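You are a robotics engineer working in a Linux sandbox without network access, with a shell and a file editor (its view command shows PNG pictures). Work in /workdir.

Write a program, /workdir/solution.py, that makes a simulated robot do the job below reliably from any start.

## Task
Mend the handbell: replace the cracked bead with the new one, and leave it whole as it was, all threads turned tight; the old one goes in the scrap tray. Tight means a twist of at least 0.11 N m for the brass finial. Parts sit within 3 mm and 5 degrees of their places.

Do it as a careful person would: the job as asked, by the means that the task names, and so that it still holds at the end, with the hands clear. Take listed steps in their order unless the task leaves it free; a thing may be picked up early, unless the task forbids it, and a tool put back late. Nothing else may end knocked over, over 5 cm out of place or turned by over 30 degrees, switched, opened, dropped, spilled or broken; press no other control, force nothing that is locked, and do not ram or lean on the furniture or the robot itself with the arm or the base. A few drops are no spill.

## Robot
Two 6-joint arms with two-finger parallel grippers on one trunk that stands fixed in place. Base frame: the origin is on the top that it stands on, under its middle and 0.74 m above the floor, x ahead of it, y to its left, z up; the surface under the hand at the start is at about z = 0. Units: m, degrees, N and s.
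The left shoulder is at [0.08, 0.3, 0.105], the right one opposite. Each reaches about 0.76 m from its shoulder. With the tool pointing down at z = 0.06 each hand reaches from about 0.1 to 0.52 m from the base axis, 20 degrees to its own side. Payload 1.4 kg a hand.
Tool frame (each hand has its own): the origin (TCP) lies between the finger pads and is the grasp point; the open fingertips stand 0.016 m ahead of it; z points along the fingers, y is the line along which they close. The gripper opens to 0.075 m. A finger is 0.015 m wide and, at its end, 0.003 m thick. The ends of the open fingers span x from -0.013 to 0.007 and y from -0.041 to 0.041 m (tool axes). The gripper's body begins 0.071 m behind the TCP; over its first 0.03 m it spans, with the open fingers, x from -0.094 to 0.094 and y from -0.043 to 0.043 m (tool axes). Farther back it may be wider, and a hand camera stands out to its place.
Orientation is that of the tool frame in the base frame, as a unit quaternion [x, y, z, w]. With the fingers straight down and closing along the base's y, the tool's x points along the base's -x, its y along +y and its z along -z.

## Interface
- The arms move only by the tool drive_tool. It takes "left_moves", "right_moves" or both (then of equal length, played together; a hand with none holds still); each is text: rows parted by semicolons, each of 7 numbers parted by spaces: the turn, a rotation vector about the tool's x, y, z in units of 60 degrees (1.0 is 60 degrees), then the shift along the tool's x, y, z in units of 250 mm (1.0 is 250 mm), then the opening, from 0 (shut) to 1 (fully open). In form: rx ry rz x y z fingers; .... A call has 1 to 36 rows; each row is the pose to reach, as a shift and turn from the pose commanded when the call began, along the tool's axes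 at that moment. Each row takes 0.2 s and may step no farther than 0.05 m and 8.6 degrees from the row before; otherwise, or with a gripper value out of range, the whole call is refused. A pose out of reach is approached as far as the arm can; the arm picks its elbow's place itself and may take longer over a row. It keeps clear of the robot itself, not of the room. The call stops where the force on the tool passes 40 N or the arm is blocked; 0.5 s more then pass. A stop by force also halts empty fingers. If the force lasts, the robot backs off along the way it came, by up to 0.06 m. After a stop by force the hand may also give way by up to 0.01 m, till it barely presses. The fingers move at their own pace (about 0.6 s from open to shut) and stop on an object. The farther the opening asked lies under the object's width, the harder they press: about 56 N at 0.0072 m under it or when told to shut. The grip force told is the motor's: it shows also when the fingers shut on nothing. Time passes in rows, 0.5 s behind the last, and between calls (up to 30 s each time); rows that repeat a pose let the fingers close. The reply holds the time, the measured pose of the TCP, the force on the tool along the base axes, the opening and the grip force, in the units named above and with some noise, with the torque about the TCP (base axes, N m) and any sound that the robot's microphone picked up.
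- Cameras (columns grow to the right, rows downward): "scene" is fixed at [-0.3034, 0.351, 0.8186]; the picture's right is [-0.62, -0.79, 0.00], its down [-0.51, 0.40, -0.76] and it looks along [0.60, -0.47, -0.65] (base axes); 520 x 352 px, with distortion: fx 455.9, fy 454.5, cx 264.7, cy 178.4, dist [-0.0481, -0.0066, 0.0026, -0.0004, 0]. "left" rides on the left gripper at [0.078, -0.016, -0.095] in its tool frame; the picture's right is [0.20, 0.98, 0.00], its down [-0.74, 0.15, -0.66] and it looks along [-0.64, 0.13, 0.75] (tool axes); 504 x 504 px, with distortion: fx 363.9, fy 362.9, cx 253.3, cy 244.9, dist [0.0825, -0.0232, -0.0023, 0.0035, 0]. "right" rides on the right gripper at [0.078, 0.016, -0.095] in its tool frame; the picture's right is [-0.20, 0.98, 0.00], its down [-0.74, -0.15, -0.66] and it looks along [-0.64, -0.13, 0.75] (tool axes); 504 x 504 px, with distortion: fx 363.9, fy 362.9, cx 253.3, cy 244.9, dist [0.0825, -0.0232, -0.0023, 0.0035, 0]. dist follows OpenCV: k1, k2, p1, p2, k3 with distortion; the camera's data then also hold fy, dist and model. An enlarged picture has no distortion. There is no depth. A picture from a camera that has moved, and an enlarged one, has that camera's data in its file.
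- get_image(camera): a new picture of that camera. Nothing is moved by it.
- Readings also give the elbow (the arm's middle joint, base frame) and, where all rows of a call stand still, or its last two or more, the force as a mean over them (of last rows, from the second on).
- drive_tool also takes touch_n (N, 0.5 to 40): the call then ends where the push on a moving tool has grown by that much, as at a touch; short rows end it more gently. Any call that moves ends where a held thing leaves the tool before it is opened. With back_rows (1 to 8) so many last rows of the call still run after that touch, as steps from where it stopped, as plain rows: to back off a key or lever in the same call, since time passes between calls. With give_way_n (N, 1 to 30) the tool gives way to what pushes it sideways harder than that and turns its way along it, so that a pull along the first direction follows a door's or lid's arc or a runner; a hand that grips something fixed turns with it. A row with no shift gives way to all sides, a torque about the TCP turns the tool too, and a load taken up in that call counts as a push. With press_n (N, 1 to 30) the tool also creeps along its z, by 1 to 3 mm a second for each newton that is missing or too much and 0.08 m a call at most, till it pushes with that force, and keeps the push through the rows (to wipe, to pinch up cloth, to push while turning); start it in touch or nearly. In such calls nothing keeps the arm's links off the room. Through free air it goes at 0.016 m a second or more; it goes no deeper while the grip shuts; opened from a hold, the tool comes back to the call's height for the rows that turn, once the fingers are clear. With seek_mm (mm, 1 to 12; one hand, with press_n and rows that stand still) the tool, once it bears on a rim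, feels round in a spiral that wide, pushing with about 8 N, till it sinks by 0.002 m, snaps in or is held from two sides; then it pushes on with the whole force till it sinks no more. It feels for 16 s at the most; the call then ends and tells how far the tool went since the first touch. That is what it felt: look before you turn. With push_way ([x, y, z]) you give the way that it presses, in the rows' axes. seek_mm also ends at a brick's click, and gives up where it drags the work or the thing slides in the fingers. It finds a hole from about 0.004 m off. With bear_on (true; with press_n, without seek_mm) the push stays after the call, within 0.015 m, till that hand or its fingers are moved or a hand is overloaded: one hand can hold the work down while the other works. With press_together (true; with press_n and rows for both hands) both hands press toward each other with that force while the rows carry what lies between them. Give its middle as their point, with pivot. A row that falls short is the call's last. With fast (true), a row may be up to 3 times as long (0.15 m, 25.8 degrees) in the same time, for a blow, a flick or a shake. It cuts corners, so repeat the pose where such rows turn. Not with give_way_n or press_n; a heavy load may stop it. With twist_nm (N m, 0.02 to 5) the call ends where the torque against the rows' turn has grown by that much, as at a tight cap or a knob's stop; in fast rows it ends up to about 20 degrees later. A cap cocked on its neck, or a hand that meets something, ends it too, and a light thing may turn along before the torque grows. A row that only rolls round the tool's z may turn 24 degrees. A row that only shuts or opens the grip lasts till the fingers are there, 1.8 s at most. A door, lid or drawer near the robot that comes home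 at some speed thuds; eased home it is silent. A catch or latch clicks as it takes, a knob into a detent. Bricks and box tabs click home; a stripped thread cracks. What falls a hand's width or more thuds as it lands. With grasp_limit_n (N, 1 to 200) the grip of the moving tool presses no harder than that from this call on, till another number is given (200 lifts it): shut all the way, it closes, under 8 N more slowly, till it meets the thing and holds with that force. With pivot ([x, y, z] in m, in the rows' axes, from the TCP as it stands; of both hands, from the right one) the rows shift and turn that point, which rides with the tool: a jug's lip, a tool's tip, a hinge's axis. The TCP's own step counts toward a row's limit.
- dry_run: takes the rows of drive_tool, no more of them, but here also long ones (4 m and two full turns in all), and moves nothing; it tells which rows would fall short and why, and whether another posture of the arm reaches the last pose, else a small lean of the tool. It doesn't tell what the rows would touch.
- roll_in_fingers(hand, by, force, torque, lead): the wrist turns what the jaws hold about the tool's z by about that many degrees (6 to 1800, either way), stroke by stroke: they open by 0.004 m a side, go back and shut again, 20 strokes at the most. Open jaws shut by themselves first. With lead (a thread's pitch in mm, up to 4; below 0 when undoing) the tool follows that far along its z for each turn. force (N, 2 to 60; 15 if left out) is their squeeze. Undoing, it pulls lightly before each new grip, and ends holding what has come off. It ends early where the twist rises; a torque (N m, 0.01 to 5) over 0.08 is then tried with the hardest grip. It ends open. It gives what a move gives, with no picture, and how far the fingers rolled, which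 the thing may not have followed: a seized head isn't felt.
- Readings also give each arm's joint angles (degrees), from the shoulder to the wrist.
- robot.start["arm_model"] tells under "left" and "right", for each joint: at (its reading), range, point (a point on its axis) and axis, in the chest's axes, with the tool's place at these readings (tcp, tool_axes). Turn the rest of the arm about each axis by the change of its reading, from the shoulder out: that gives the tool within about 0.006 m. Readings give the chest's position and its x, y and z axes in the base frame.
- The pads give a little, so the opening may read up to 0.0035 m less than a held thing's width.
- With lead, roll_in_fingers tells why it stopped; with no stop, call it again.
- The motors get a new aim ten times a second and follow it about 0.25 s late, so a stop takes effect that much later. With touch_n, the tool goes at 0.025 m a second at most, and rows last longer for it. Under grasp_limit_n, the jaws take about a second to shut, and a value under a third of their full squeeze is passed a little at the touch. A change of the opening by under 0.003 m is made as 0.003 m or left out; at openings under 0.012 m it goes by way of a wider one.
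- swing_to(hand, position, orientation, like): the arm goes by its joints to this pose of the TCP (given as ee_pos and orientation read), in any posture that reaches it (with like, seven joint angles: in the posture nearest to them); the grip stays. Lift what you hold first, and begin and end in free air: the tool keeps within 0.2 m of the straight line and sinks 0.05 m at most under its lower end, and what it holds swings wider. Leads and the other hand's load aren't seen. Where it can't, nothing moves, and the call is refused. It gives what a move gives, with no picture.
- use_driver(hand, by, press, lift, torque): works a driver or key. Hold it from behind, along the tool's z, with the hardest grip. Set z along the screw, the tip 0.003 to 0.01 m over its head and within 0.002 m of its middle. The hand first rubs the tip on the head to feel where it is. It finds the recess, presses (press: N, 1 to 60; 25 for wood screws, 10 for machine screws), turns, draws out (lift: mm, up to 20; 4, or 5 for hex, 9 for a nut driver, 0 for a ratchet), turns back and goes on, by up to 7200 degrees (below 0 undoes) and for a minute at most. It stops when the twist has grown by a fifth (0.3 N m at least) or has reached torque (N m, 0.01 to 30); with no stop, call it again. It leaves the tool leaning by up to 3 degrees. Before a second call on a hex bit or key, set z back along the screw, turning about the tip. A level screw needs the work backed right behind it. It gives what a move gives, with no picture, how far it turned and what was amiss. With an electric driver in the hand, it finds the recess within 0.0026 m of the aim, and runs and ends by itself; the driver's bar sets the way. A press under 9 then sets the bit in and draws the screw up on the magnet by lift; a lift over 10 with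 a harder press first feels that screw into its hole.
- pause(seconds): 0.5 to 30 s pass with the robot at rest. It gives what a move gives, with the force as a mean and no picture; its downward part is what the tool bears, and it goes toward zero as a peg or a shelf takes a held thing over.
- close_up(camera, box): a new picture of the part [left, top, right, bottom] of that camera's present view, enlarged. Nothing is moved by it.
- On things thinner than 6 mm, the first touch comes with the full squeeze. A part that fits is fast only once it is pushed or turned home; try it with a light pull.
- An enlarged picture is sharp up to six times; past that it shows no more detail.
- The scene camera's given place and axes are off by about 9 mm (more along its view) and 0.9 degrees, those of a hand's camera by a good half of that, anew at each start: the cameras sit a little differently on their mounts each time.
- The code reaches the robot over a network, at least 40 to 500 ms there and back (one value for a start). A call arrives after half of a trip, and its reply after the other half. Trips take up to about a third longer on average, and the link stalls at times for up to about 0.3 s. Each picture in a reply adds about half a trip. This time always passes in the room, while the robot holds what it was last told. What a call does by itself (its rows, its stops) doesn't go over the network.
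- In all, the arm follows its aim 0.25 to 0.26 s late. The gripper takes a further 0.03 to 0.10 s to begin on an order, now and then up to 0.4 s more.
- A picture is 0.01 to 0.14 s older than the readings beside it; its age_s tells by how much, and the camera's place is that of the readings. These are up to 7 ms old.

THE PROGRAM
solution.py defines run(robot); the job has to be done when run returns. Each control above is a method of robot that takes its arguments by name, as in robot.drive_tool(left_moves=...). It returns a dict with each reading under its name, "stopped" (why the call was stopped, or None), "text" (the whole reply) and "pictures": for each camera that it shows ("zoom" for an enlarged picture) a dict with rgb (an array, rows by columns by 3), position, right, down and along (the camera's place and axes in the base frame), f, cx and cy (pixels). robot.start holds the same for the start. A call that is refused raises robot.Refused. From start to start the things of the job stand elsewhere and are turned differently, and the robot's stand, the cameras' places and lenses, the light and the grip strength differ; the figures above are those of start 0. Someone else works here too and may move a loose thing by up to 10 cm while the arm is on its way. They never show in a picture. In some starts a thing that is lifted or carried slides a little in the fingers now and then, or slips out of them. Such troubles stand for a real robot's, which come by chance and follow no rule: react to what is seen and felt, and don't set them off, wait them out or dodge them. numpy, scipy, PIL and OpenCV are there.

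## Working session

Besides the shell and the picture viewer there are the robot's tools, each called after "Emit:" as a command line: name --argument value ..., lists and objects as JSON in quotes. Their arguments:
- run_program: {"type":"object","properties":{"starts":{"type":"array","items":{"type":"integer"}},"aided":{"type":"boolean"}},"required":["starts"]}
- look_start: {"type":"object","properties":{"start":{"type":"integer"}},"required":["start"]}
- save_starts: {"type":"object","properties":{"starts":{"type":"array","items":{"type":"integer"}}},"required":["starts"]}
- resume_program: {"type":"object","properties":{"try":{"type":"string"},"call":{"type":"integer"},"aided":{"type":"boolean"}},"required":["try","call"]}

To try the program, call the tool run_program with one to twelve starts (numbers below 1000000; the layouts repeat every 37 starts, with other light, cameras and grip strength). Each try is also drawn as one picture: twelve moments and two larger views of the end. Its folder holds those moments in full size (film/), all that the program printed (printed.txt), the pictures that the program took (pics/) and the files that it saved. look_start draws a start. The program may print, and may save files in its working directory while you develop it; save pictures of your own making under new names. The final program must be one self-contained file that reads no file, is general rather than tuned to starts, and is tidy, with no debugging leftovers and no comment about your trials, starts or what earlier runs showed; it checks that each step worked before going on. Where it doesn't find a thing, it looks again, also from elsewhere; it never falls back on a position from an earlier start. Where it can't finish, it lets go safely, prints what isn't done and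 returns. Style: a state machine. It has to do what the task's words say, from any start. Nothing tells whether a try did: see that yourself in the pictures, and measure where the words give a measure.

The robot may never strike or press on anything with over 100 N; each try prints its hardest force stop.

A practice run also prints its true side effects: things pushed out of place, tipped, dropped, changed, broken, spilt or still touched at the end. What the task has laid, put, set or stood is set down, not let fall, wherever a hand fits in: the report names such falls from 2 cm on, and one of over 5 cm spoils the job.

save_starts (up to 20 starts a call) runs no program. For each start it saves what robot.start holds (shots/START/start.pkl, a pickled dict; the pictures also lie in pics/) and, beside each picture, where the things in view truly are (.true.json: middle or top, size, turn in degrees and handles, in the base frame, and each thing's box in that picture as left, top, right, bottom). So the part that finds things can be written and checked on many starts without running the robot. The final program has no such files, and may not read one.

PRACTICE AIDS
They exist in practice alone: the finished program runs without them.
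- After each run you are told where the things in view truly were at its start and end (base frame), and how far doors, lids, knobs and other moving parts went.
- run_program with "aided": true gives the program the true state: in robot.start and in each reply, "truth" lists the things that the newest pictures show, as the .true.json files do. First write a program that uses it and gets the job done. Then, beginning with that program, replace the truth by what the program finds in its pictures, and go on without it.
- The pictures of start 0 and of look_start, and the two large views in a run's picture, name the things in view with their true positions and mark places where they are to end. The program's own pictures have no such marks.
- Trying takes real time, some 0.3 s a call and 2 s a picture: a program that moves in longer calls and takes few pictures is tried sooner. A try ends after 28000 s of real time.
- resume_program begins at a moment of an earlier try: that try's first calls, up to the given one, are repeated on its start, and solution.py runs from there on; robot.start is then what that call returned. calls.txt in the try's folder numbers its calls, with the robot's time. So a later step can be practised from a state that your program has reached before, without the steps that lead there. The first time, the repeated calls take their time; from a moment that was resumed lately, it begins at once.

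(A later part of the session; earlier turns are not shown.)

```bash
cd /workdir && cat src/b_vision.py
```

```text
# ---------------------------------------------------------------- the things and their shapes

def lathe(points):
    """The outline of a turned shape from (radius, height) pairs in mm, closed on its axis."""
    return np.array([(0, points[0][1]), *points, (0, points[-1][1])], float) * MM


def mirrored(lower, height):
    return lathe(lower + [(r, height - z) for r, z in lower[::-1] if 2 * z < height])


def symmetric(outline):
    return np.allclose(outline[:, 0], outline[::-1, 0])


def resting_height(outline, axis):
    """How high the middle of a shape lies when it rests on the table with its axis like this."""
    return (outline[:, 0] * norm(axis[:2]) - (outline[:, 1] - outline[-1, 1] / 2) * axis[2]).max()


BODY = lathe([(38, 0), (35.1, 4.1), (29.8, 12.7), (25.2, 23.6), (22.6, 38), (20.2, 49.5),
              (15.2, 56.6), (8.7, 59.9), (8.5, 62)])
ROD = lathe([(2.4, 62), (2.4, 152.4), (0.8, 154)])
BALL = mirrored([(7.4, 0), (9.55, 2), (11, 4), (12.15, 6), (13.2, 9), (13.55, 12)], 24)
FLUTED = mirrored([(7.3, 0), (9.8, 2.5)], 10)
BARREL = mirrored([(7.5, 0), (8.92, 4), (9.82, 8), (10.12, 12.5)], 25)
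FACETED = mirrored([(7.3, 0), (10.2, 1.8), (11.95, 4.5), (12.35, 7.5)], 15)
KNOB = lathe([(7, 0), (7, 2.6), (12.1, 7.4), (12.15, 16.8), (10.1, 20.7), (5.3, 23.7), (1.4, 24)])
TRAY = lathe([(62, 0), (66, 24)])
SHOULDER, TIP, HOLE = BODY[-1, 1], ROD[-1, 1], 4.0 * MM

# Hue and its tolerance in degrees, and the least saturation.
HUES = {"gold": (43, 12, 0.36), "orange": (21, 12, 0.45), "green": (140, 35, 0.22),
        "purple": (272, 28, 0.25), "red": (0, 11, 0.4)}


# ---------------------------------------------------------------- seeing

def sample(image, pixels):
    grid = pixels.reshape(len(pixels), -1, 2).astype("f4")
    values = cv2.remap(image, grid, None, cv2.INTER_LINEAR, borderMode=cv2.BORDER_REPLICATE)
    return values.reshape(pixels.shape[:-1] + image.shape[2:])


def colour_cast(picture):
    rgb = picture["rgb"].reshape(-1, 3).astype("f4") + 1
    grey = rgb[(rgb.min(1) > 0.72 * rgb.max(1)) & (rgb.mean(1) > 70) & (rgb.max(1) < 250)]
    return np.median(grey / grey.mean(1, keepdims=True), 0) if len(grey) > 500 else np.ones(3, "f4")


def camera_pose(picture):
    axes = np.array([picture["right"], picture["down"], picture["along"]]).T
    return np.array(picture["position"]), Rotation.from_matrix(axes).as_matrix()


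class View:
    """A picture without distortion or colour cast, and where it was taken from."""

    def __init__(self, picture, cast):
        rgb = np.ascontiguousarray(picture["rgb"])
        self.f, self.centre = picture["f"], np.array([picture["cx"], picture["cy"]], float)
        self.size = np.array(rgb.shape[1::-1])
        if "dist" in picture:
            given, ideal = (np.array([[self.f, 0, self.centre[0]], [0, fy, self.centre[1]], [0, 0, 1]])
                            for fy in (picture["fy"], self.f))
            maps = cv2.initUndistortRectifyMap(given, np.array(picture["dist"], float), None, ideal,
                                               rgb.shape[1::-1], cv2.CV_32FC1)
            rgb = cv2.remap(rgb, *maps, cv2.INTER_CUBIC, borderMode=cv2.BORDER_REPLICATE)
        self.rgb = ((rgb.astype("f4") + 1) / cast).astype("f4")
        self.grey = self.rgb.mean(2)
        self.pos, self.R = camera_pose(picture)
        self.joints = None
        self.colours = {}

    def pixel(self, points):
        d = (points - self.pos) @ self.R
        return self.centre + self.f * d[..., :2] / np.maximum(d[..., 2:], 1e-3)

    def ray(self, pixels):
        d = (np.asarray(pixels) - self.centre) / self.f
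        return unit(np.concatenate([d, np.ones_like(d[..., :1])], -1) @ self.R.T)

    def on_level(self, pixels, height):
        d = self.ray(pixels)
        return self.pos + d * (height - self.pos[2]) / np.minimum(d[..., 2:], -1e-3)

    def holds(self, pixels, border=3):
        return ((pixels > border) & (pixels < self.size - 1 - border)).all(-1)

    def frame(self, points):
        """The square to enlarge in order to see the points."""
        pixels = np.clip(self.pixel(points), 0, self.size)
        half = int(np.clip(np.ptp(pixels, axis=0).max() / 2, self.size.max() / 10, self.size.min() / 2))
        x, y = np.clip((pixels.min(0) + pixels.max(0)) / 2, half, self.size - half).astype(int).tolist()
        return [x - half, y - half, x + half, y + half]

    def colour(self, name):
        """How well each pixel matches the colour, from 0 to 1."""
        if name not in self.colours:
            hsv = cv2.cvtColor(cv2.GaussianBlur(self.rgb, (0, 0), 0.7), cv2.COLOR_RGB2HSV)
            hue, tolerance, saturation = HUES[name]
            off = np.abs((hsv[..., 0] - hue + 180) % 360 - 180)
            self.colours[name] = (np.clip((tolerance - off) / 4 + 0.5, 0, 1)
                                  * np.clip((hsv[..., 1] - saturation) / 0.16 + 0.5, 0, 1)
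                                  * np.clip((hsv[..., 2] - 15) / 10, 0, 1)).astype("f4")
        return self.colours[name]

    def silhouette(self, shapes, foot, axis):
        mask = np.zeros(self.grey.shape, "u1")
        angles = np.linspace(0, 2 * np.pi, 40, endpoint=False)
        ring = np.c_[np.cos(angles), np.sin(angles)] @ across(axis).T
        for outline, _ in shapes:
            rings = self.pixel(foot + outline[:, 0, None, None] * ring + outline[:, 1, None, None] * axis)
            rings = np.round(np.clip(rings, -5000, 5000) * 8).astype("i4")
            for k in range(len(outline) - 1):
                cv2.fillConvexPoly(mask, cv2.convexHull(rings[k:k + 2].reshape(-1, 2)), 1, shift=3)
        return mask


def contour(outline, foot, axis, eye, step):
    """Points on the rim of a turned shape as the eye sees it, and their outward normals."""
    height = (eye - foot) @ axis
    toward = eye - foot - height * axis
    distance, toward = norm(toward), unit(toward)
    edges = np.diff(outline, axis=0)
    lengths = np.linalg.norm(edges, axis=1)
    normals = np.c_[edges[:, 1], -edges[:, 0]] / lengths[:, None]
    grazing = ((outline[:-1] - [0, height]) * normals).sum(1) / (normals[:, 0] * distance + 1e-12)
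    angles = np.arccos(np.clip(grazing, -1, 1))
    rows = []
    for k, edge in enumerate(edges):
        if abs(grazing[k]) < 1:
            count = int(lengths[k] / step + 0.7)
            rows += [(*(outline[k] + (i + 0.5) / count * edge), angles[k], *normals[k]) for i in range(count)]
        if k and edges[k - 1, 0] * edge[1] > edges[k - 1, 1] * edge[0]:
            sweep = angles[k] - angles[k - 1]
            count = int(abs(sweep) * outline[k, 0] / step + 0.6)
            for i in range(count):
                angle = angles[k - 1] + (i + 0.5) / count * sweep
                normal = np.array([height - outline[k, 1], outline[k, 0] - distance * np.cos(angle)])
                rows.append((*outline[k], angle, *(normal * np.sign(normal @ (normals[k] + normals[k - 1])))))
    rows = np.array(rows).reshape(-1, 5)
    r, z, angle, outward, upward = np.vstack([rows, rows * [1, 1, -1, 1, 1]]).T[:, :, None]
    radial = np.cos(angle) * toward + np.sin(angle) * np.cross(axis, toward)
    return foot + r * radial + z * axis, unit(outward * radial + upward * axis)


def hole_rim(outline, foot, axis, eye):
    """Points round the mouth of a part's hole, if one faces the eye, and their outward normals."""
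    end = -2 if (eye - foot) @ axis > outline[-1, 1] else 1
    mouth = foot + outline[end, 1] * axis
    shown = outline[end, 0] > HOLE and unit(eye - mouth) @ unit(mouth - foot - outline[-1, 1] / 2 * axis) > 0.1
    angles = np.linspace(0, 2 * np.pi, 24 * shown, endpoint=False)
    outward = np.c_[np.cos(angles), np.sin(angles)] @ across(axis).T
    return mouth + HOLE * outward, outward


def colour_edges(view, colour, pixels, normals, reach, width):
    """How far along each normal the colour ends, in pixels, and whether it clearly does."""
    half = int(width)
    steps = np.arange(-int(reach) - half, int(reach) + half + 1)
    sums = np.cumsum(sample(view.colour(colour), pixels[:, None] + steps[:, None] * normals[:, None]), 1)
    drop = (2 * sums[:, half:-half] - sums[:, :-2 * half] - sums[:, 2 * half:]) / half
    steps = steps[half:-half]
    best = np.argmax(drop - 0.15 * (steps / reach) ** 2, 1)
    return steps[best] + 0.5, drop[np.arange(len(best)), best] > 0.5


def sharp_edges(view, pixels, normals, reach, width):
    """How far along each normal lies a sharp edge with calm beyond it, for the best shift of the whole rim."""
    half = int(2 * (reach + 2 * width)) + 14
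    steps = np.arange(-half, half + 1) / 2
    lines, aside = pixels[:, None] + steps[:, None] * normals[:, None], normals[:, None, ::-1] * [1.2, -1.2]
    rgb = np.mean([sample(view.rgb, lines + k * aside) for k in (-1, 0, 1)], 0)
    step = np.linalg.norm(rgb[:, 4:] - rgb[:, :-4], axis=2) / (40 + (rgb[:, 4:] + rgb[:, :-4]).mean(2) / 2)
    sums = np.cumsum(step, 1)
    calm = np.maximum(step[:, :-12] - (sums[:, 12:] - sums[:, 4:-8]) / 8, 0)
    strength, steps = calm / (calm + 0.15), steps[2:-14]
    spots = np.arange(len(pixels))
    grid = np.linspace(-reach, reach, 2 * int(2 * reach / width) + 1)
    shifts = np.array([(u, v) for u in grid for v in grid if np.hypot(u, v) <= reach])
    near = cv2.dilate(strength.astype("f4"), np.ones((1, 2 * int(width / 2) + 1), "u1"))
    votes = near[spots, np.round(2 * (shifts @ normals.T - steps[0])).astype(int)].sum(1)
    expected = normals @ shifts[np.argmax(votes * (1 - 0.1 * (shifts ** 2).sum(1) / reach ** 2))]
    best = np.argmax(strength * np.exp(-0.5 * ((steps - expected[:, None]) / width) ** 2), 1)
    around = np.clip(best[:, None] + np.arange(-3, 4), 0, len(steps) - 1)
    weights = step[spots[:, None], around] ** 2 + 1e-9
    return (weights * steps[around]).sum(1) / weights.sum(1), calm[spots, best] > 0.04


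def find_edges(view, shapes, foot, axis, reach, hidden, by_colour):
    """Rim points of the shapes that the picture should show, their normals, their matches and which are clear."""
    covered, rims = view.silhouette(shapes, foot, axis), []
    scale = view.f / norm(foot + shapes[-1][0][-1, 1] / 2 * axis - view.pos)
    for outline, colour in shapes:
        points, outward = contour(outline, foot, axis, view.pos, float(np.clip(4 / scale, 0.7 * MM, 2 * MM)))
        rims.append((points, outward, colour, True))
        if len(shapes) == 1 and not by_colour:
            rims.append((*hole_rim(outline, foot, axis, view.pos), colour, False))
    found = []
    for points, outward, colour, outer in rims:
        pixels = view.pixel(points)
        normals = unit(view.pixel(points + 1e-4 * outward) - pixels)
        seen = view.holds(pixels, 5)
        if seen.any():
            seen &= (sample(hidden, pixels) == 0) & ((sample(covered, pixels + 2 * normals) == 0) | (not outer))
        if seen.any() and (colour in HUES or len(shapes) == 1):
            found.append([points[seen], pixels[seen], normals[seen], np.full(seen.sum(), outer)])
            if by_colour:
                found[-1] += colour_edges(view, colour, pixels[seen], normals[seen], max(reach * scale, 3), max(4, MM * scale))
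    if not found:
        return None
    points, pixels, normals, outer, *matches = (np.concatenate(column) for column in zip(*found))
    offsets, clear = matches or sharp_edges(view, pixels, normals, max(reach * scale, 1.5), max(0.4 * MM * scale, 1.5))
    return points, normals, offsets, clear, outer


def spread(point, foot, shift, tilt):
    """The covariance of the foot and lean of an upright thing that comes of a shift and of a tilt about a point."""
    turns = np.vstack([np.cross(np.eye(3), foot - point).T, np.cross(np.eye(3), UP).T[:2]])
    return tilt ** 2 * turns @ turns.T + np.diag([shift ** 2] * 3 + [0, 0])


class Sighting:
    """The pose of a turned thing as a picture gives it, the share of its rims that matched, and a score that stresses its hole."""

    def __init__(self, view, foot, axis, covariance, matched, outer):
        self.view, self.foot, self.axis, self.covariance = view, foot, axis, covariance
        self.matched, self.share = matched.sum(), matched.mean()
        self.score = (2 * self.share + (self.share if outer.all() else matched[~outer].mean())) / 3


def fit(view, shapes, foot, axis, shift, tilt, reach, hidden):
    """Fits the rims of turned shapes to a picture, from a guess within about reach.

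    The guess counts for as much as the covariance of its shift and the spread of its tilt say.
    """
    height = np.mean([outline[:, 1].mean() for outline, _ in shapes])
    middle, guess, upright = foot + height * axis, foot + height * axis, axis
    scale = view.f / norm(middle - view.pos)
    fine = max(0.5, 0.2 * MM * scale)
    stiffness = np.diag([0, 0, 0, tilt ** -2, tilt ** -2, (fine / 3) ** -2])
    stiffness[:3, :3] = np.linalg.inv(shift)
    stages = [(way, True) for way in np.geomspace(reach, 2.5 * MM, int(reach / 0.002))] if shapes[0][1] in HUES else [(reach, False)]
    for reach, by_colour in stages + [(min(reach, 2.5 * MM), False), (MM, False), (0.4 * MM, False)]:
        edges = find_edges(view, shapes, middle - height * axis, axis, reach, hidden, by_colour)
        if edges is None or edges[3].sum() < 8:
            return None
        points, normals, offsets, clear, outer = edges
        lean, arms, pixels = across(axis), points - middle, view.pixel(points)
        moves = [np.broadcast_to(e, arms.shape) for e in np.eye(3)] + [np.cross(np.cross(axis, e), arms) for e in lean.T]
        J = np.array([((view.pixel(points + 1e-5 * move) - pixels) * normals).sum(1) / 1e-5 for move in moves] + [outer]).T
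        drift, change = np.r_[middle - guess, -upright @ lean, 0], np.zeros(6)
        blur = 2.5 * fine if by_colour else fine
        for k in range(7):
            tolerance = max(1.5 * blur, reach * scale * 0.6 ** k)
            weights = clear * 0.1 / blur ** 2 / (1 + ((J @ change - offsets) / tolerance) ** 2) ** 2
            information = J.T @ (weights[:, None] * J) + stiffness
            change = np.linalg.solve(information, J.T @ (weights * offsets) - stiffness @ drift)
        middle, axis = middle + change[:3], unit(axis + lean @ change[3:5])
    to_foot = np.eye(5, 6)
    to_foot[:3, 3:5] = -height * lean
    matched = clear & (np.abs(J @ change - offsets) < 2 * fine)
    return Sighting(view, middle - height * axis, axis, to_foot @ np.linalg.inv(information) @ to_foot.T, matched, outer)


def fit_anyhow(view, shape, middle, shift, hidden, on_table):
    """Fits a part that may be turned any way, from a guess of its middle."""
    outline, scale = shape[0], view.f / norm(middle - view.pos)
    down, right = np.gradient(cv2.GaussianBlur(view.rgb, (0, 0), 0.2 * MM * scale), axis=(0, 1))
    edges, near = [], np.ones((2 * int(0.3 * MM * scale) + 1,) * 2, "u1")
    for way in np.arange(8) * np.pi / 8:
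        step = np.linalg.norm(right * np.cos(way) + down * np.sin(way), axis=2) * MM * scale / (40 + view.grey)
        edges.append(np.where(hidden, 0, cv2.dilate((step / (step + 0.5)).astype("f4"), near)))
    edges, steps, guesses = np.array(edges), np.arange(-5, 5.1, 0.5) * MM * scale, []
    shifts = np.dstack(np.meshgrid(steps, steps)).reshape(-1, 2)

    def strength(pixels, normals):
        x, y = np.clip(pixels + shifts[:, None], 0, view.size - 1).round().astype(int).transpose(2, 0, 1)
        return edges[np.round(np.arctan2(*normals.T[::-1]) * 8 / np.pi).astype(int) % 8, y, x]

    def foot_for(point, axis):
        return (view.on_level(view.pixel(point), resting_height(outline, axis)) if on_table else point) - outline[-1, 1] / 2 * axis

    for k, z in enumerate(np.arange(1, 0 if symmetric(outline) else -1, -0.002)):
        axis = np.sqrt(1 - z * z) * heading(k * 137.5 * DEG) + z * UP
        foot = foot_for(middle, axis)
        rim, hole = contour(outline, foot, axis, view.pos, 1.5 * MM), hole_rim(outline, foot, axis, view.pos)
        points, outward = (np.vstack(pair) for pair in zip(rim, hole))
        pixels, count = view.pixel(points), len(rim[0])
        normals = unit(view.pixel(points + 1e-4 * outward) - pixels)
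        contrast = strength(pixels, normals) - strength(pixels + 1.2 * MM * scale * normals, normals)
        scores = contrast[:, :count].mean(1) + contrast[:, count:].sum(1) / 60
        guesses.append((scores.max(), foot_for(middle + view.R[:, :2] @ shifts[scores.argmax()] / scale, axis), axis))
    guesses.sort(key=lambda guess: -guess[0])
    sightings = [fit(view, [shape], foot, axis, shift, 10 * DEG, MM, hidden) for _, foot, axis in guesses[:5]]
    return max(filter(None, sightings), key=lambda sighting: sighting.score, default=None)


def fit_part(view, shape, middle, axis, trust, reach, hidden, on_table):
    """A sighting of a part, or None. It is taken to be turned as expected, unless another way fits clearly better."""
    half = shape[0][-1, 1] / 2
    expected = fit(view, [shape], middle - half * axis, axis, *trust, reach, hidden)
    if expected and expected.score > 0.9:
        return expected
    other = fit_anyhow(view, shape, expected.foot + half * expected.axis if expected else middle, trust[0], hidden, on_table)
    if other and not (expected and expected.score > 0.78):
        guess = other.foot + half * (other.axis - axis)
        for _ in range(2):
            again = fit(view, [shape], guess, axis, *trust, 2.5 * MM, hidden)
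            if again and again.score > (expected.score if expected else 0):
                expected, guess = again, again.foot
    if other and other.score > max(0.78, expected.score + 0.08 if expected else 0):
        return other
    return expected if expected and expected.share > 0.58 else None


def likeness(view, shapes, places):
    """How much the picture looks as if coloured shapes stood upright at each of the places."""
    rays = unit(places - view.pos)
    side = unit(np.cross(rays, UP))
    above, scores = np.cross(side, rays), []
    for outline, colour in shapes:
        if colour not in HUES or outline[:, 0].max() < 5 * MM:
            continue
        height = outline[[0, -1], 1].mean()
        radius, middles = np.interp(height, outline[1:-1, 1], outline[1:-1, 0]), places + height * UP
        inner, outer = [0 * side, 0.65 * side, -0.65 * side], [1.7 * side, -1.7 * side]
        if len(shapes) == 1:
            inner, outer = inner + [0.55 * above, -0.55 * above], outer + [1.7 * above, -1.7 * above]
        inside, outside = (np.mean([sample(view.colour(colour), view.pixel(middles + radius * way)) for way in ways], 0)
                           for ways in (inner, outer))
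        scores.append(view.holds(view.pixel(middles)) * (inside - outside))
    return np.mean(scores, 0)


def silver_likeness(view, shapes, places):
    """How much the picture shows a colourless glittering patch with calm round it at each of the places."""
    middles = places + shapes[0][0][-1, 1] / 2 * UP
    rays, millimetre = unit(middles - view.pos), MM * view.f / norm(middles.mean((0, 1)) - view.pos)
    side = unit(np.cross(rays, UP))
    rgb = cv2.GaussianBlur(view.rgb, (0, 0), max(0.4 * millimetre, 0.6))
    step = np.hypot(*np.gradient(rgb.mean(2))) * max(millimetre, 1.5) / (rgb.mean(2) + 20)
    glitter = cv2.GaussianBlur((step / (step + 0.1) * (np.ptp(rgb, axis=2) < 0.2 * rgb.max(2))).astype("f4"), (0, 0), 1.2 * millimetre)
    ways = [np.cos(angle) * side + np.sin(angle) * np.cross(side, rays) for angle in np.arange(8) * np.pi / 4]
    inside, outside = (np.sort([sample(glitter, view.pixel(middles + radius * way)) for way in ways], 0) for radius in (0.005, 0.017))
    return view.holds(view.pixel(middles)) * 2 * (inside[1:4].mean(0) - outside[5])


def candidates(view, shapes, centre, extent, hidden=None):
    """The likeliest places of upright shapes on the table round a centre, best first."""
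    offsets = np.arange(-extent, extent, 1.5 * MM if len(shapes) == 1 else 3 * MM)
    grid = flat(centre) + np.dstack([*np.meshgrid(offsets, offsets), np.zeros((len(offsets),) * 2)])
    score = (likeness if shapes[0][1] in HUES else silver_likeness)(view, shapes, grid)
    score, found = cv2.GaussianBlur(score.astype("f4"), (0, 0), 0.8), []
    if hidden is not None:
        score[sample(hidden, view.pixel(grid + shapes[0][0][-1, 1] / 2 * UP)) > 0] = 0
    while score.max() > 0.35 and len(found) < 6:
        found.append(grid[np.unravel_index(score.argmax(), score.shape)])
        score[np.linalg.norm(grid - found[-1], axis=2) < 0.02] = 0
    return found


def find_tray(view):
    """The middle of the red tray and whether a purple bead lies in it, if the picture shows all of it."""
    mask = cv2.morphologyEx((view.colour("red") > 0.5).astype("u1"), cv2.MORPH_CLOSE, np.ones((5, 5), "u1"))
    for blob in cv2.findContours(mask, cv2.RETR_EXTERNAL, cv2.CHAIN_APPROX_NONE)[0]:
        pixels = blob[:, 0].astype(float)
        if len(pixels) < 40 or not view.holds(pixels, 1).all():
            continue
        middle, sides, _ = cv2.minAreaRect(view.on_level(pixels, 0.013)[:, :2].astype("f4"))
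        if 0.065 < min(sides) < 0.135 and 0.095 < max(sides) < 0.17 and norm(middle) < 0.6:
            inside = cv2.fillConvexPoly(np.zeros_like(mask), cv2.convexHull(blob), 1) > 0
            return flat(middle), view.colour("purple")[inside].mean() > 0.008
    return None, False


def find_fingertip(view, guess, closing):
    """The pixel of the point of a dark finger, looked for round a guess of its place."""
    ahead = unit(np.cross(closing, guess - view.pos))
    ahead *= np.sign(view.pixel(guess)[1] - view.pixel(guess + MM * ahead)[1])
    steps = np.arange(-170, 170) * 0.1 * MM
    pixels = view.pixel(guess + steps[None, :, None] * closing - steps[:, None, None] * ahead)
    grey = sample(view.grey, pixels)
    dark, light = np.percentile(grey[-30:], 15), np.median(grey[:170])
    mask = cv2.morphologyEx((grey < dark + 0.4 * (light - dark)).astype("u1"), cv2.MORPH_OPEN, np.ones((7, 7), "u1"))
    count, labels, boxes, _ = cv2.connectedComponentsWithStats(mask)
    if count < 2 or light < 1.5 * dark:
        return None
    finger = np.bincount(labels[-1], minlength=count)[1:].argmax() + 1
    top = boxes[finger, cv2.CC_STAT_TOP]
    if not 6 < top < 310 or not 15 < (labels[top + 12] == finger).sum() < 70:
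        return None
    return pixels[top, int(np.flatnonzero(labels[top + 12] == finger).mean())]
```

```bash
cd /workdir && cat src/c_arm.py src/d_room.py
```

```text
# ---------------------------------------------------------------- the arms

class Trouble(Exception):
    """A step did not work."""


class Blocked(Trouble):
    """An arm has met something."""


FULL_OPENING = 0.075
FRICTION_LAG = np.array([0.07, 0.1, 0.1, 0.43, 0.42, 0.45]) * DEG
FINGER_POINT = np.array([0.006, 0.0012, 0.0155])
GIVE = 0.3 * MM  # per newton
PRESS = 14  # N

# What the readings miss: six joint offsets, three sags per N m, the camera's shift and its turn.
USUAL_ERRORS = np.r_[np.zeros(6), np.array([0.1, 0.3, 0.6]) * DEG, np.zeros(6)]
ERROR_RANGE = np.r_[np.array([1.2, 1.5, 2, 3, 2, 3, 0.15, 0.25, 0.5]) * DEG, [7 * MM] * 3, [0.45 * DEG] * 3]


def between(start, end, step, angle):
    """Poses along the straight way from one pose to another, without the first."""
    spin = turn_vector(end[1] @ start[1].T)
    count = int(np.ceil(max(norm(end[0] - start[0]) / step, norm(spin) / angle, 1)))
    return [(start[0] + (end[0] - start[0]) * k, turn(spin * k) @ start[1]) for k in np.arange(1, count + 1) / count]


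class Arm:
    """One arm with its camera. It learns from pictures what its readings miss, and takes true poses."""

    def __init__(self, robot, hand):
        self.robot, self.hand = robot, hand
        self.chain = Chain(robot.start, hand)
        self.base, self.side = self.chain.base, 1 if hand == "left" else -1
        self.errors = USUAL_ERRORS.copy()
        self.fingertips, self.sightings, self.barred = [], [], []
        self.read(robot.start)
        picture = robot.start["pictures"][hand]
        position, axes = camera_pose(picture)
        p, R = self.reading
        self.mount = R.T @ (position - p), R.T @ axes
        self.cast = colour_cast(picture)
        self.lens = View(picture, self.cast)
        self.aim, self.aim_known = self.reading, False
        self.opening = FULL_OPENING

    # Readings and true poses

    def read(self, reply):
        def value(name):
            return np.array(reply[f"{self.hand}_{name}"])

        self.reading = value("ee_pos"), Rotation.from_quat(value("orientation")).as_matrix()
        self.joints = self.chain.inverse(*self.reading, np.radians(value("joint angles"))[Chain.JOINTS])[0]
        self.width, self.force, self.torque = float(value("grip_width")), value("ft_force"), value("wrist_torque")

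    def offsets(self, q):
        return self.errors[:6] + np.r_[0, self.errors[6:9] * self.chain.weight_torques(q)[1:4], 0, 0]

    @property
    def true_joints(self):
        return self.joints + self.offsets(self.joints)

    @property
    def pose(self):
        return self.chain.forward(self.true_joints)[:2]

    def camera(self, joints):
        p, R = self.chain.forward(joints + self.offsets(joints))[:2]
        return p + R @ (self.mount[0] + self.errors[9:12]), R @ turn(self.errors[12:]) @ self.mount[1]

    def solve(self, p, R, q=None, margin=2 * DEG):
        """The true joint angles for a pose, or None if it is out of reach."""
        if q is None:
            q = self.chain.home.copy()
            q[0] = bearing(p - self.base)
        q, met = self.chain.inverse(p, R, q)
        read = q - self.errors[:6]
        return q if met and (read > self.chain.limits[:, 0] + margin).all() and (read < self.chain.limits[:, 1] - margin).all() else None

    def reaches(self, poses):
        q = None
        for pose in poses:
            q = self.solve(*pose, q, 0.5 * DEG)
            if q is None:
                return False
        return True

    # Moving

    def step_to(self, p, R, q):
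        """The true joint angles for a pose near q. The wrist's joints stick, so they are spared tiny turns."""
        wanted = self.chain.inverse(p, R, q)[0]
        wanted[3:] = np.where(np.abs(wanted - q)[3:] < 0.3 * DEG, q[3:], wanted[3:])
        at, _, points, axes = self.chain.forward(wanted)
        wanted[:3] += np.linalg.lstsq(np.cross(axes, at - points)[:3].T, p - at, rcond=0.05)[0]
        return wanted

    def rows(self, poses, openings):
        """The rows that lead through true poses, the pose that the last aims at and the true pose to come of it."""
        q, rows = self.true_joints, []
        lag = np.clip(self.chain.inverse(*self.aim, self.joints)[0] - self.joints, -FRICTION_LAG, FRICTION_LAG)
        for (p, R), opening in zip(poses, openings):
            wanted = self.step_to(p, R, q)
            lag, q = np.clip(lag + 6 * (wanted - q), -FRICTION_LAG, FRICTION_LAG), wanted
            aim = self.chain.forward(q - self.offsets(q - self.offsets(q)) + lag)[:2]
            numbers = [*turn_vector(self.aim[1].T @ aim[1]) / (60 * DEG), *self.aim[1].T @ (aim[0] - self.aim[0]) / 0.25,
                       min(opening / FULL_OPENING, 1)]
            rows.append(" ".join(f"{number:.5f}" for number in numbers))
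        return ";".join(rows), aim, self.chain.forward(q)[:2]

    def can_follow(self, poses):
        """Whether the arm reaches all the poses, and has not been blocked on its way to any of them."""
        if not self.reaches(poses) or any(norm(p - at) < 0.02 and norm(R - axes) < 0.4 for p, R in poses for at, axes in self.barred):
            return False
        poses = poses[::-1][::len(poses) // 36 + 1][::-1]
        rows = self.rows(poses, [max(self.opening, self.width)] * len(poses))[0]
        return "every row is in reach" in self.robot.dry_run(**{self.hand + "_moves": rows})

    def drive(self, poses, opening=None, **options):
        """Leads the tool through poses; returns why it stopped early, or None, and the pose that it should have."""
        openings = np.broadcast_to(self.opening if opening is None else opening, len(poses))
        for first in range(0, len(poses), 36):
            part = slice(first, first + 36)
            rows, aim, planned = self.rows(poses[part], openings[part])
            reply = self.robot.drive_tool(**{self.hand + "_moves": rows}, **options)
            self.read(reply)
            self.aim, self.opening = aim, openings[part][-1]
            if reply["stopped"] or "out of reach" in reply["text"]:
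                self.aim, self.aim_known = self.reading, False
                break
        return reply["stopped"], planned

    def follow(self, poses, opening=None, free=True):
        """Follows poses to their end; returns how far the tool ends from the last. Free: nothing is touched."""
        stopped, (p, R) = self.drive(poses + poses[-1:], opening)
        if stopped:
            raise (Trouble if "left the tool" in stopped else Blocked)(f"the {self.hand} arm was stopped ({stopped})")
        at, axes = self.pose
        if norm(at - p) > (0.007 if free and self.aim_known else 0.02):
            self.aim, self.aim_known = self.reading, False
            raise (Blocked if norm(at - p) > 0.02 else Trouble)(f"the {self.hand} arm fell short")
        if free:
            trust = 0.35 if self.aim_known else 1.0
            self.aim = self.aim[0] + trust * (at - p), turn(trust * turn_vector(axes @ R.T)) @ self.aim[1]
            self.aim_known = True
        return at - poses[-1][0]

    def go(self, p, R, opening=None, step=0.02, free=True):
        return self.follow(between(self.pose, (p, R), step, 6 * DEG), opening, free)

    def settle(self, p, R, within, step=0.02):
        """Goes to a pose in free air and corrects until it is that close."""
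        for _ in range(3):
            if norm(flat(self.go(p, R, step=step))) < within:
                break

    def press_and_turn(self, centre, angle, next_step):
        """Presses down and turns the tool about the upright through a centre; returns the turn made and the twists felt.

        From the twists so far, next_step tells how far to go on. It ends early if the hand slides down or strays.
        """
        (p, R), done, twists = self.pose, 0.0, []
        while (end := min(done + next_step(twists), abs(angle))) > done:
            angles = np.r_[[] if done else [0, 0], np.linspace(done, end, int((end - done) / (7.1 * DEG)) + 2)] * np.sign(angle)
            stopped, planned = self.drive([(centre + turn(k * UP) @ (p - centre), turn(k * UP) @ R) for k in angles],
                                          press_n=PRESS, push_way=(-UP @ self.aim[1]).tolist())
            astray = self.pose[0] - planned[0]
            if stopped or norm(flat(astray)) > 0.012 or astray[2] < -0.006:
                break
            done, twists = end, twists + [-np.sign(angle) * self.torque[2]]
        if not stopped:
            self.aim, self.aim_known = (flat(self.aim[0]) + (self.reading[0][2] - GIVE * PRESS) * UP, self.aim[1]), False
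        return turn_vector(self.pose[1] @ R.T)[2], twists

    def fingers(self, opening, rows=3, **options):
        """Moves the fingers alone."""
        self.opening = opening
        row = f"0 0 0 0 0 0 {min(opening / FULL_OPENING, 1):.4f}"
        self.read(self.robot.drive_tool(**{self.hand + "_moves": ";".join([row] * rows)}, **options))

    # Looking

    def look(self, points=None):
        """A picture from the hand, enlarged to the points if any are given."""
        if points is None:
            picture = self.robot.get_image(camera=self.hand)["pictures"][self.hand]
        else:
            self.lens.pos, self.lens.R = self.camera(self.joints)
            picture = self.robot.close_up(camera=self.hand, box=self.lens.frame(points))["pictures"]["zoom"]
        view = View(picture, self.cast)
        view.joints, (view.pos, view.R) = self.joints, self.camera(self.joints)
        return view

    # Learning

    def note_fingertips(self, view):
        """Keeps the directions in which a picture shows the points of the open fingers."""
        p, R = self.pose
        points = [FINGER_POINT * [1, side, 1] + [0, side * self.width / 2, 0] for side in (-1, 1)]
        pixels = [find_fingertip(view, p + R @ point, R[:, 1]) for point in points]
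        if all(pixel is not None for pixel in pixels):
            rays = view.ray(np.array(pixels)) @ R
            lengths, miss = np.linalg.lstsq(np.c_[-rays[0], rays[1]], points[1] - points[0], rcond=None)[:2]
            if miss[0] < (1.5 * MM) ** 2:
                self.fingertips.append((points, (np.array(pixels) - view.centre) / view.f))

    def note_standing(self, sighting, moved):
        """Keeps a sighting of a thing that stands on the table; those with the same stand saw it in the same place."""
        view, stand = sighting.view, self.sightings[-1][-1] + moved if self.sightings else 0
        covariance = sighting.covariance + spread(view.pos, sighting.foot, 0.6 * MM, 0.15 * DEG)
        self.sightings.append((view.joints, view.R.T @ (sighting.foot - view.pos), view.R.T @ sighting.axis,
                               np.linalg.inv(np.linalg.cholesky(covariance)), stand))

    def fingertip_misses(self, errors):
        points, slopes = (np.median(column, axis=0) for column in zip(*self.fingertips))
        d = (points - self.mount[0] - errors[9:12]) @ turn(errors[12:]) @ self.mount[1]
        return (d[:, :2] - slopes * d[:, 2:]).ravel() / (0.15 * MM)

    def learn(self, rounds=3):
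        """Fits the errors so that what was noted is always seen upright on the table; returns its last place."""
        stands = sorted({sighting[-1] for sighting in self.sightings})
        places, size = {}, len(self.errors)
        for _ in range(rounds):
            blocks = [np.c_[np.diag(1 / ERROR_RANGE), np.zeros((size, 2 * len(stands))), (self.errors - USUAL_ERRORS) / ERROR_RANGE]]
            if self.fingertips:
                misses = self.fingertip_misses(self.errors)
                J = np.array([(self.fingertip_misses(self.errors + 1e-6 * e) - misses) / 1e-6 for e in np.eye(size)]).T
                blocks.append(np.c_[J, np.zeros((4, 2 * len(stands))), misses])
            for joints, foot, axis, whiten, stand in self.sightings:
                position, axes = self.camera(joints)
                foot, axis = position + axes @ foot, axes @ axis
                _, R, points, hinges = self.chain.forward(joints + self.offsets(joints))
                by_joint = np.c_[np.cross(hinges, foot - points), np.cross(hinges, axis)[:, :2]]
                J = np.zeros((size + 2 * len(stands), 5))
                J[:6], J[6:9] = by_joint, by_joint[1:4] * self.chain.weight_torques(joints)[1:4, None]
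                J[9:12, :3], J[12:15] = R.T, np.c_[np.cross(R.T, foot - position), np.cross(R.T, axis)[:, :2]]
                J[size + 2 * stands.index(stand):][:2, :2] = -np.eye(2)
                block = whiten @ np.c_[J.T, np.r_[foot - places.setdefault(stand, flat(foot)), axis[:2]]]
                blocks.append(block / (1 + (norm(block[:, -1]) / 6) ** 2) ** 0.25)
            system = np.vstack(blocks)
            change = -np.linalg.lstsq(system[:, :-1], system[:, -1], rcond=None)[0]
            self.errors = self.errors + change[:size]
            for stand, shift in zip(stands, change[size:].reshape(-1, 2)):
                places[stand] = places[stand] + flat(shift)
        return places[stands[-1]] if stands else None


# ---------------------------------------------------------------- the room

PITCH = 20 * DEG
TRAVEL_HEIGHT = 0.215
HOVER = 0.035
ROOM_ENOUGH = 12 * MM
FINGER_ROOM = 0.059  # how far behind the tool's origin the space between the fingers is free
LEAFLET_FOOT, LEAFLET_HEIGHT, LEAFLET_LEAN = 0.33, 0.27, 20 * DEG
SIDE_WALL = 0.45
WORK_MIDDLE = np.array([0.27, 0.0, 0.0])


def finger_section(z):
    """The back edge and the thickness of a finger at a place along the tool."""
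    return np.interp(-z, [-0.016, 0.035, 0.063], [-0.005, -0.045, -0.094]), np.interp(-z, [-0.016, 0.07], [0.004, 0.025])


def hull(width):
    """Spheres (x, y, z, radius) in the tool's frame that cover the gripper."""
    spheres = []
    for z in np.arange(0.014, -0.07, -0.007):
        back, thickness = finger_section(z)
        for x in np.linspace(back + thickness / 2, 0.006 - thickness / 2, 2 + int(-back / 0.012)):
            spheres += [(x, side * (width + thickness) / 2, z, thickness / 2) for side in (-1, 1)]
    spheres += [(x, y, -0.083, 0.012) for x in np.linspace(-0.084, -0.002, 7) for y in np.linspace(-0.033, 0.033, 6)]
    spheres += [(x, y, -0.107, 0.02) for x in np.linspace(0.015, 0.083, 4) for y in (-0.017, 0.017)]
    spheres += [(-0.044, 0, z, 0.036) for z in (-0.11, -0.14, -0.17, -0.2)] + [(-0.105, 0, -0.16, 0.036)]
    return np.array(spheres)


def clearance(poses, spheres, columns, farthest=(0, 0)):
    """For each pose, the gap between the spheres and upright columns (x, y, radius, top), the leaflet or a wall.

    The leaflet stands ahead of the work and a wall may stand beside it, both beyond the farthest thing to be reached.
    """
    points = np.array([p + spheres[:, :3] @ R.T for p, R in poses])
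    foot, wall = max(LEAFLET_FOOT, farthest[0] + 0.045), max(SIDE_WALL, abs(farthest[1]) + 0.11)
    behind = (foot - points[..., 0]) * np.cos(LEAFLET_LEAN) + points[..., 2] * np.sin(LEAFLET_LEAN)
    gaps = np.minimum(np.maximum(behind, points[..., 2] - LEAFLET_HEIGHT), wall - np.abs(points[..., 1]))
    for x, y, radius, top in columns:
        aside, above = np.hypot(points[..., 0] - x, points[..., 1] - y) - radius, points[..., 2] - top
        gaps = np.minimum(gaps, np.where((aside > 0) & (above > 0), np.hypot(aside, above), np.maximum(aside, above)))
    return (gaps - spheres[:, 3]).min(1)


def off_table(pose, spheres):
    """Whether all of the gripper but the fingers' ends is well above the table."""
    behind = spheres[spheres[:, 2] < -0.015]
    return (pose[0][2] + behind[:, :3] @ pose[1][2] - behind[:, 3]).min() > 0.008


def on_bench(point):
    """Whether a point lies on the bench's free part, off the robot's feet."""
    feet = np.array([(0, 0), (0.05, 0.3), (0.05, -0.3)])
    return 0.03 < point[0] < 0.55 and abs(point[1]) < 0.55 and np.linalg.norm(feet - point[:2], axis=1).min() > 0.085


def facing(arm, point, yaw=0.0, pitch=PITCH):
    """The attitude that leans away from the arm's base toward a point."""
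    return attitude(bearing(point - arm.base) + yaw, pitch)


def post(arm, azimuth, radius=0.19):
    """A pose above everything on the table."""
    return arm.base + radius * heading(azimuth) + TRAVEL_HEIGHT * UP, attitude(azimuth, PITCH)


def swing(arm, start, end):
    """Poses from one pose to another that come no nearer to the arm's base than those two."""
    least = min(norm(flat(p) - arm.base) for p, _ in (start, end))
    return [(p + max(least / norm(flat(p) - arm.base) - 1, 0) * (flat(p) - arm.base), R)
            for p, R in between(start, end, 0.025, 6 * DEG)]


def climb(arm, pose, level, aside):
    """The stops on the way from a pose up to a level, where the tool takes its usual attitude if it must.

    Aside: from a pose near the arm's base, the tool first moves outward.
    """
    p, R = pose
    out = flat(p) - arm.base
    if aside and norm(out) < 0.2 and p[2] < 0.1:
        return [pose] + climb(arm, (arm.base + 0.21 * unit(out) + 0.09 * UP, facing(arm, p)), level, False)
    top = flat(p) + max(p[2], level) * UP
    if arm.solve(top, R) is not None:
        return [pose, (top, R)]
    middle = flat(p) + max(p[2], 0.13) * UP, R
    return [pose, middle, post(arm, bearing(p - arm.base), np.clip(norm(flat(p) - arm.base), 0.17, 0.36))]


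def routes(arm, goal):
    """Ways to a goal that the joints allow, from the lowest to the highest."""
    start = arm.pose
    for aside in (False, True):
        for level in (0.0, 0.09, 0.14, TRAVEL_HEIGHT):
            stops = climb(arm, start, level, aside) + climb(arm, goal, level, aside)[::-1]
            poses = [pose for a, b in zip(stops, stops[1:]) if norm(a[0] - b[0]) + norm(a[1] - b[1]) > 1e-6
                     for pose in swing(arm, a, b)] + [goal]
            if arm.reaches(poses):
                yield poses


def finger_mask(view, arm):
    """Where the fingers are in a picture of their hand."""
    p, R = arm.pose
    mask = np.zeros(view.grey.shape, "u1")
    for side in (-1, 1):
        corners = []
        for z in (0.017, -0.04):
            back, thickness = finger_section(z)
            corners += [(x, side * (arm.width / 2 + y), z) for x in (back, 0.007) for y in (0, thickness)]
        pixels = np.clip(view.pixel(p + np.array(corners) @ R.T), -9000, 9000)
        cv2.fillConvexPoly(mask, cv2.convexHull(pixels.astype("i4")), 1)
    return mask
```

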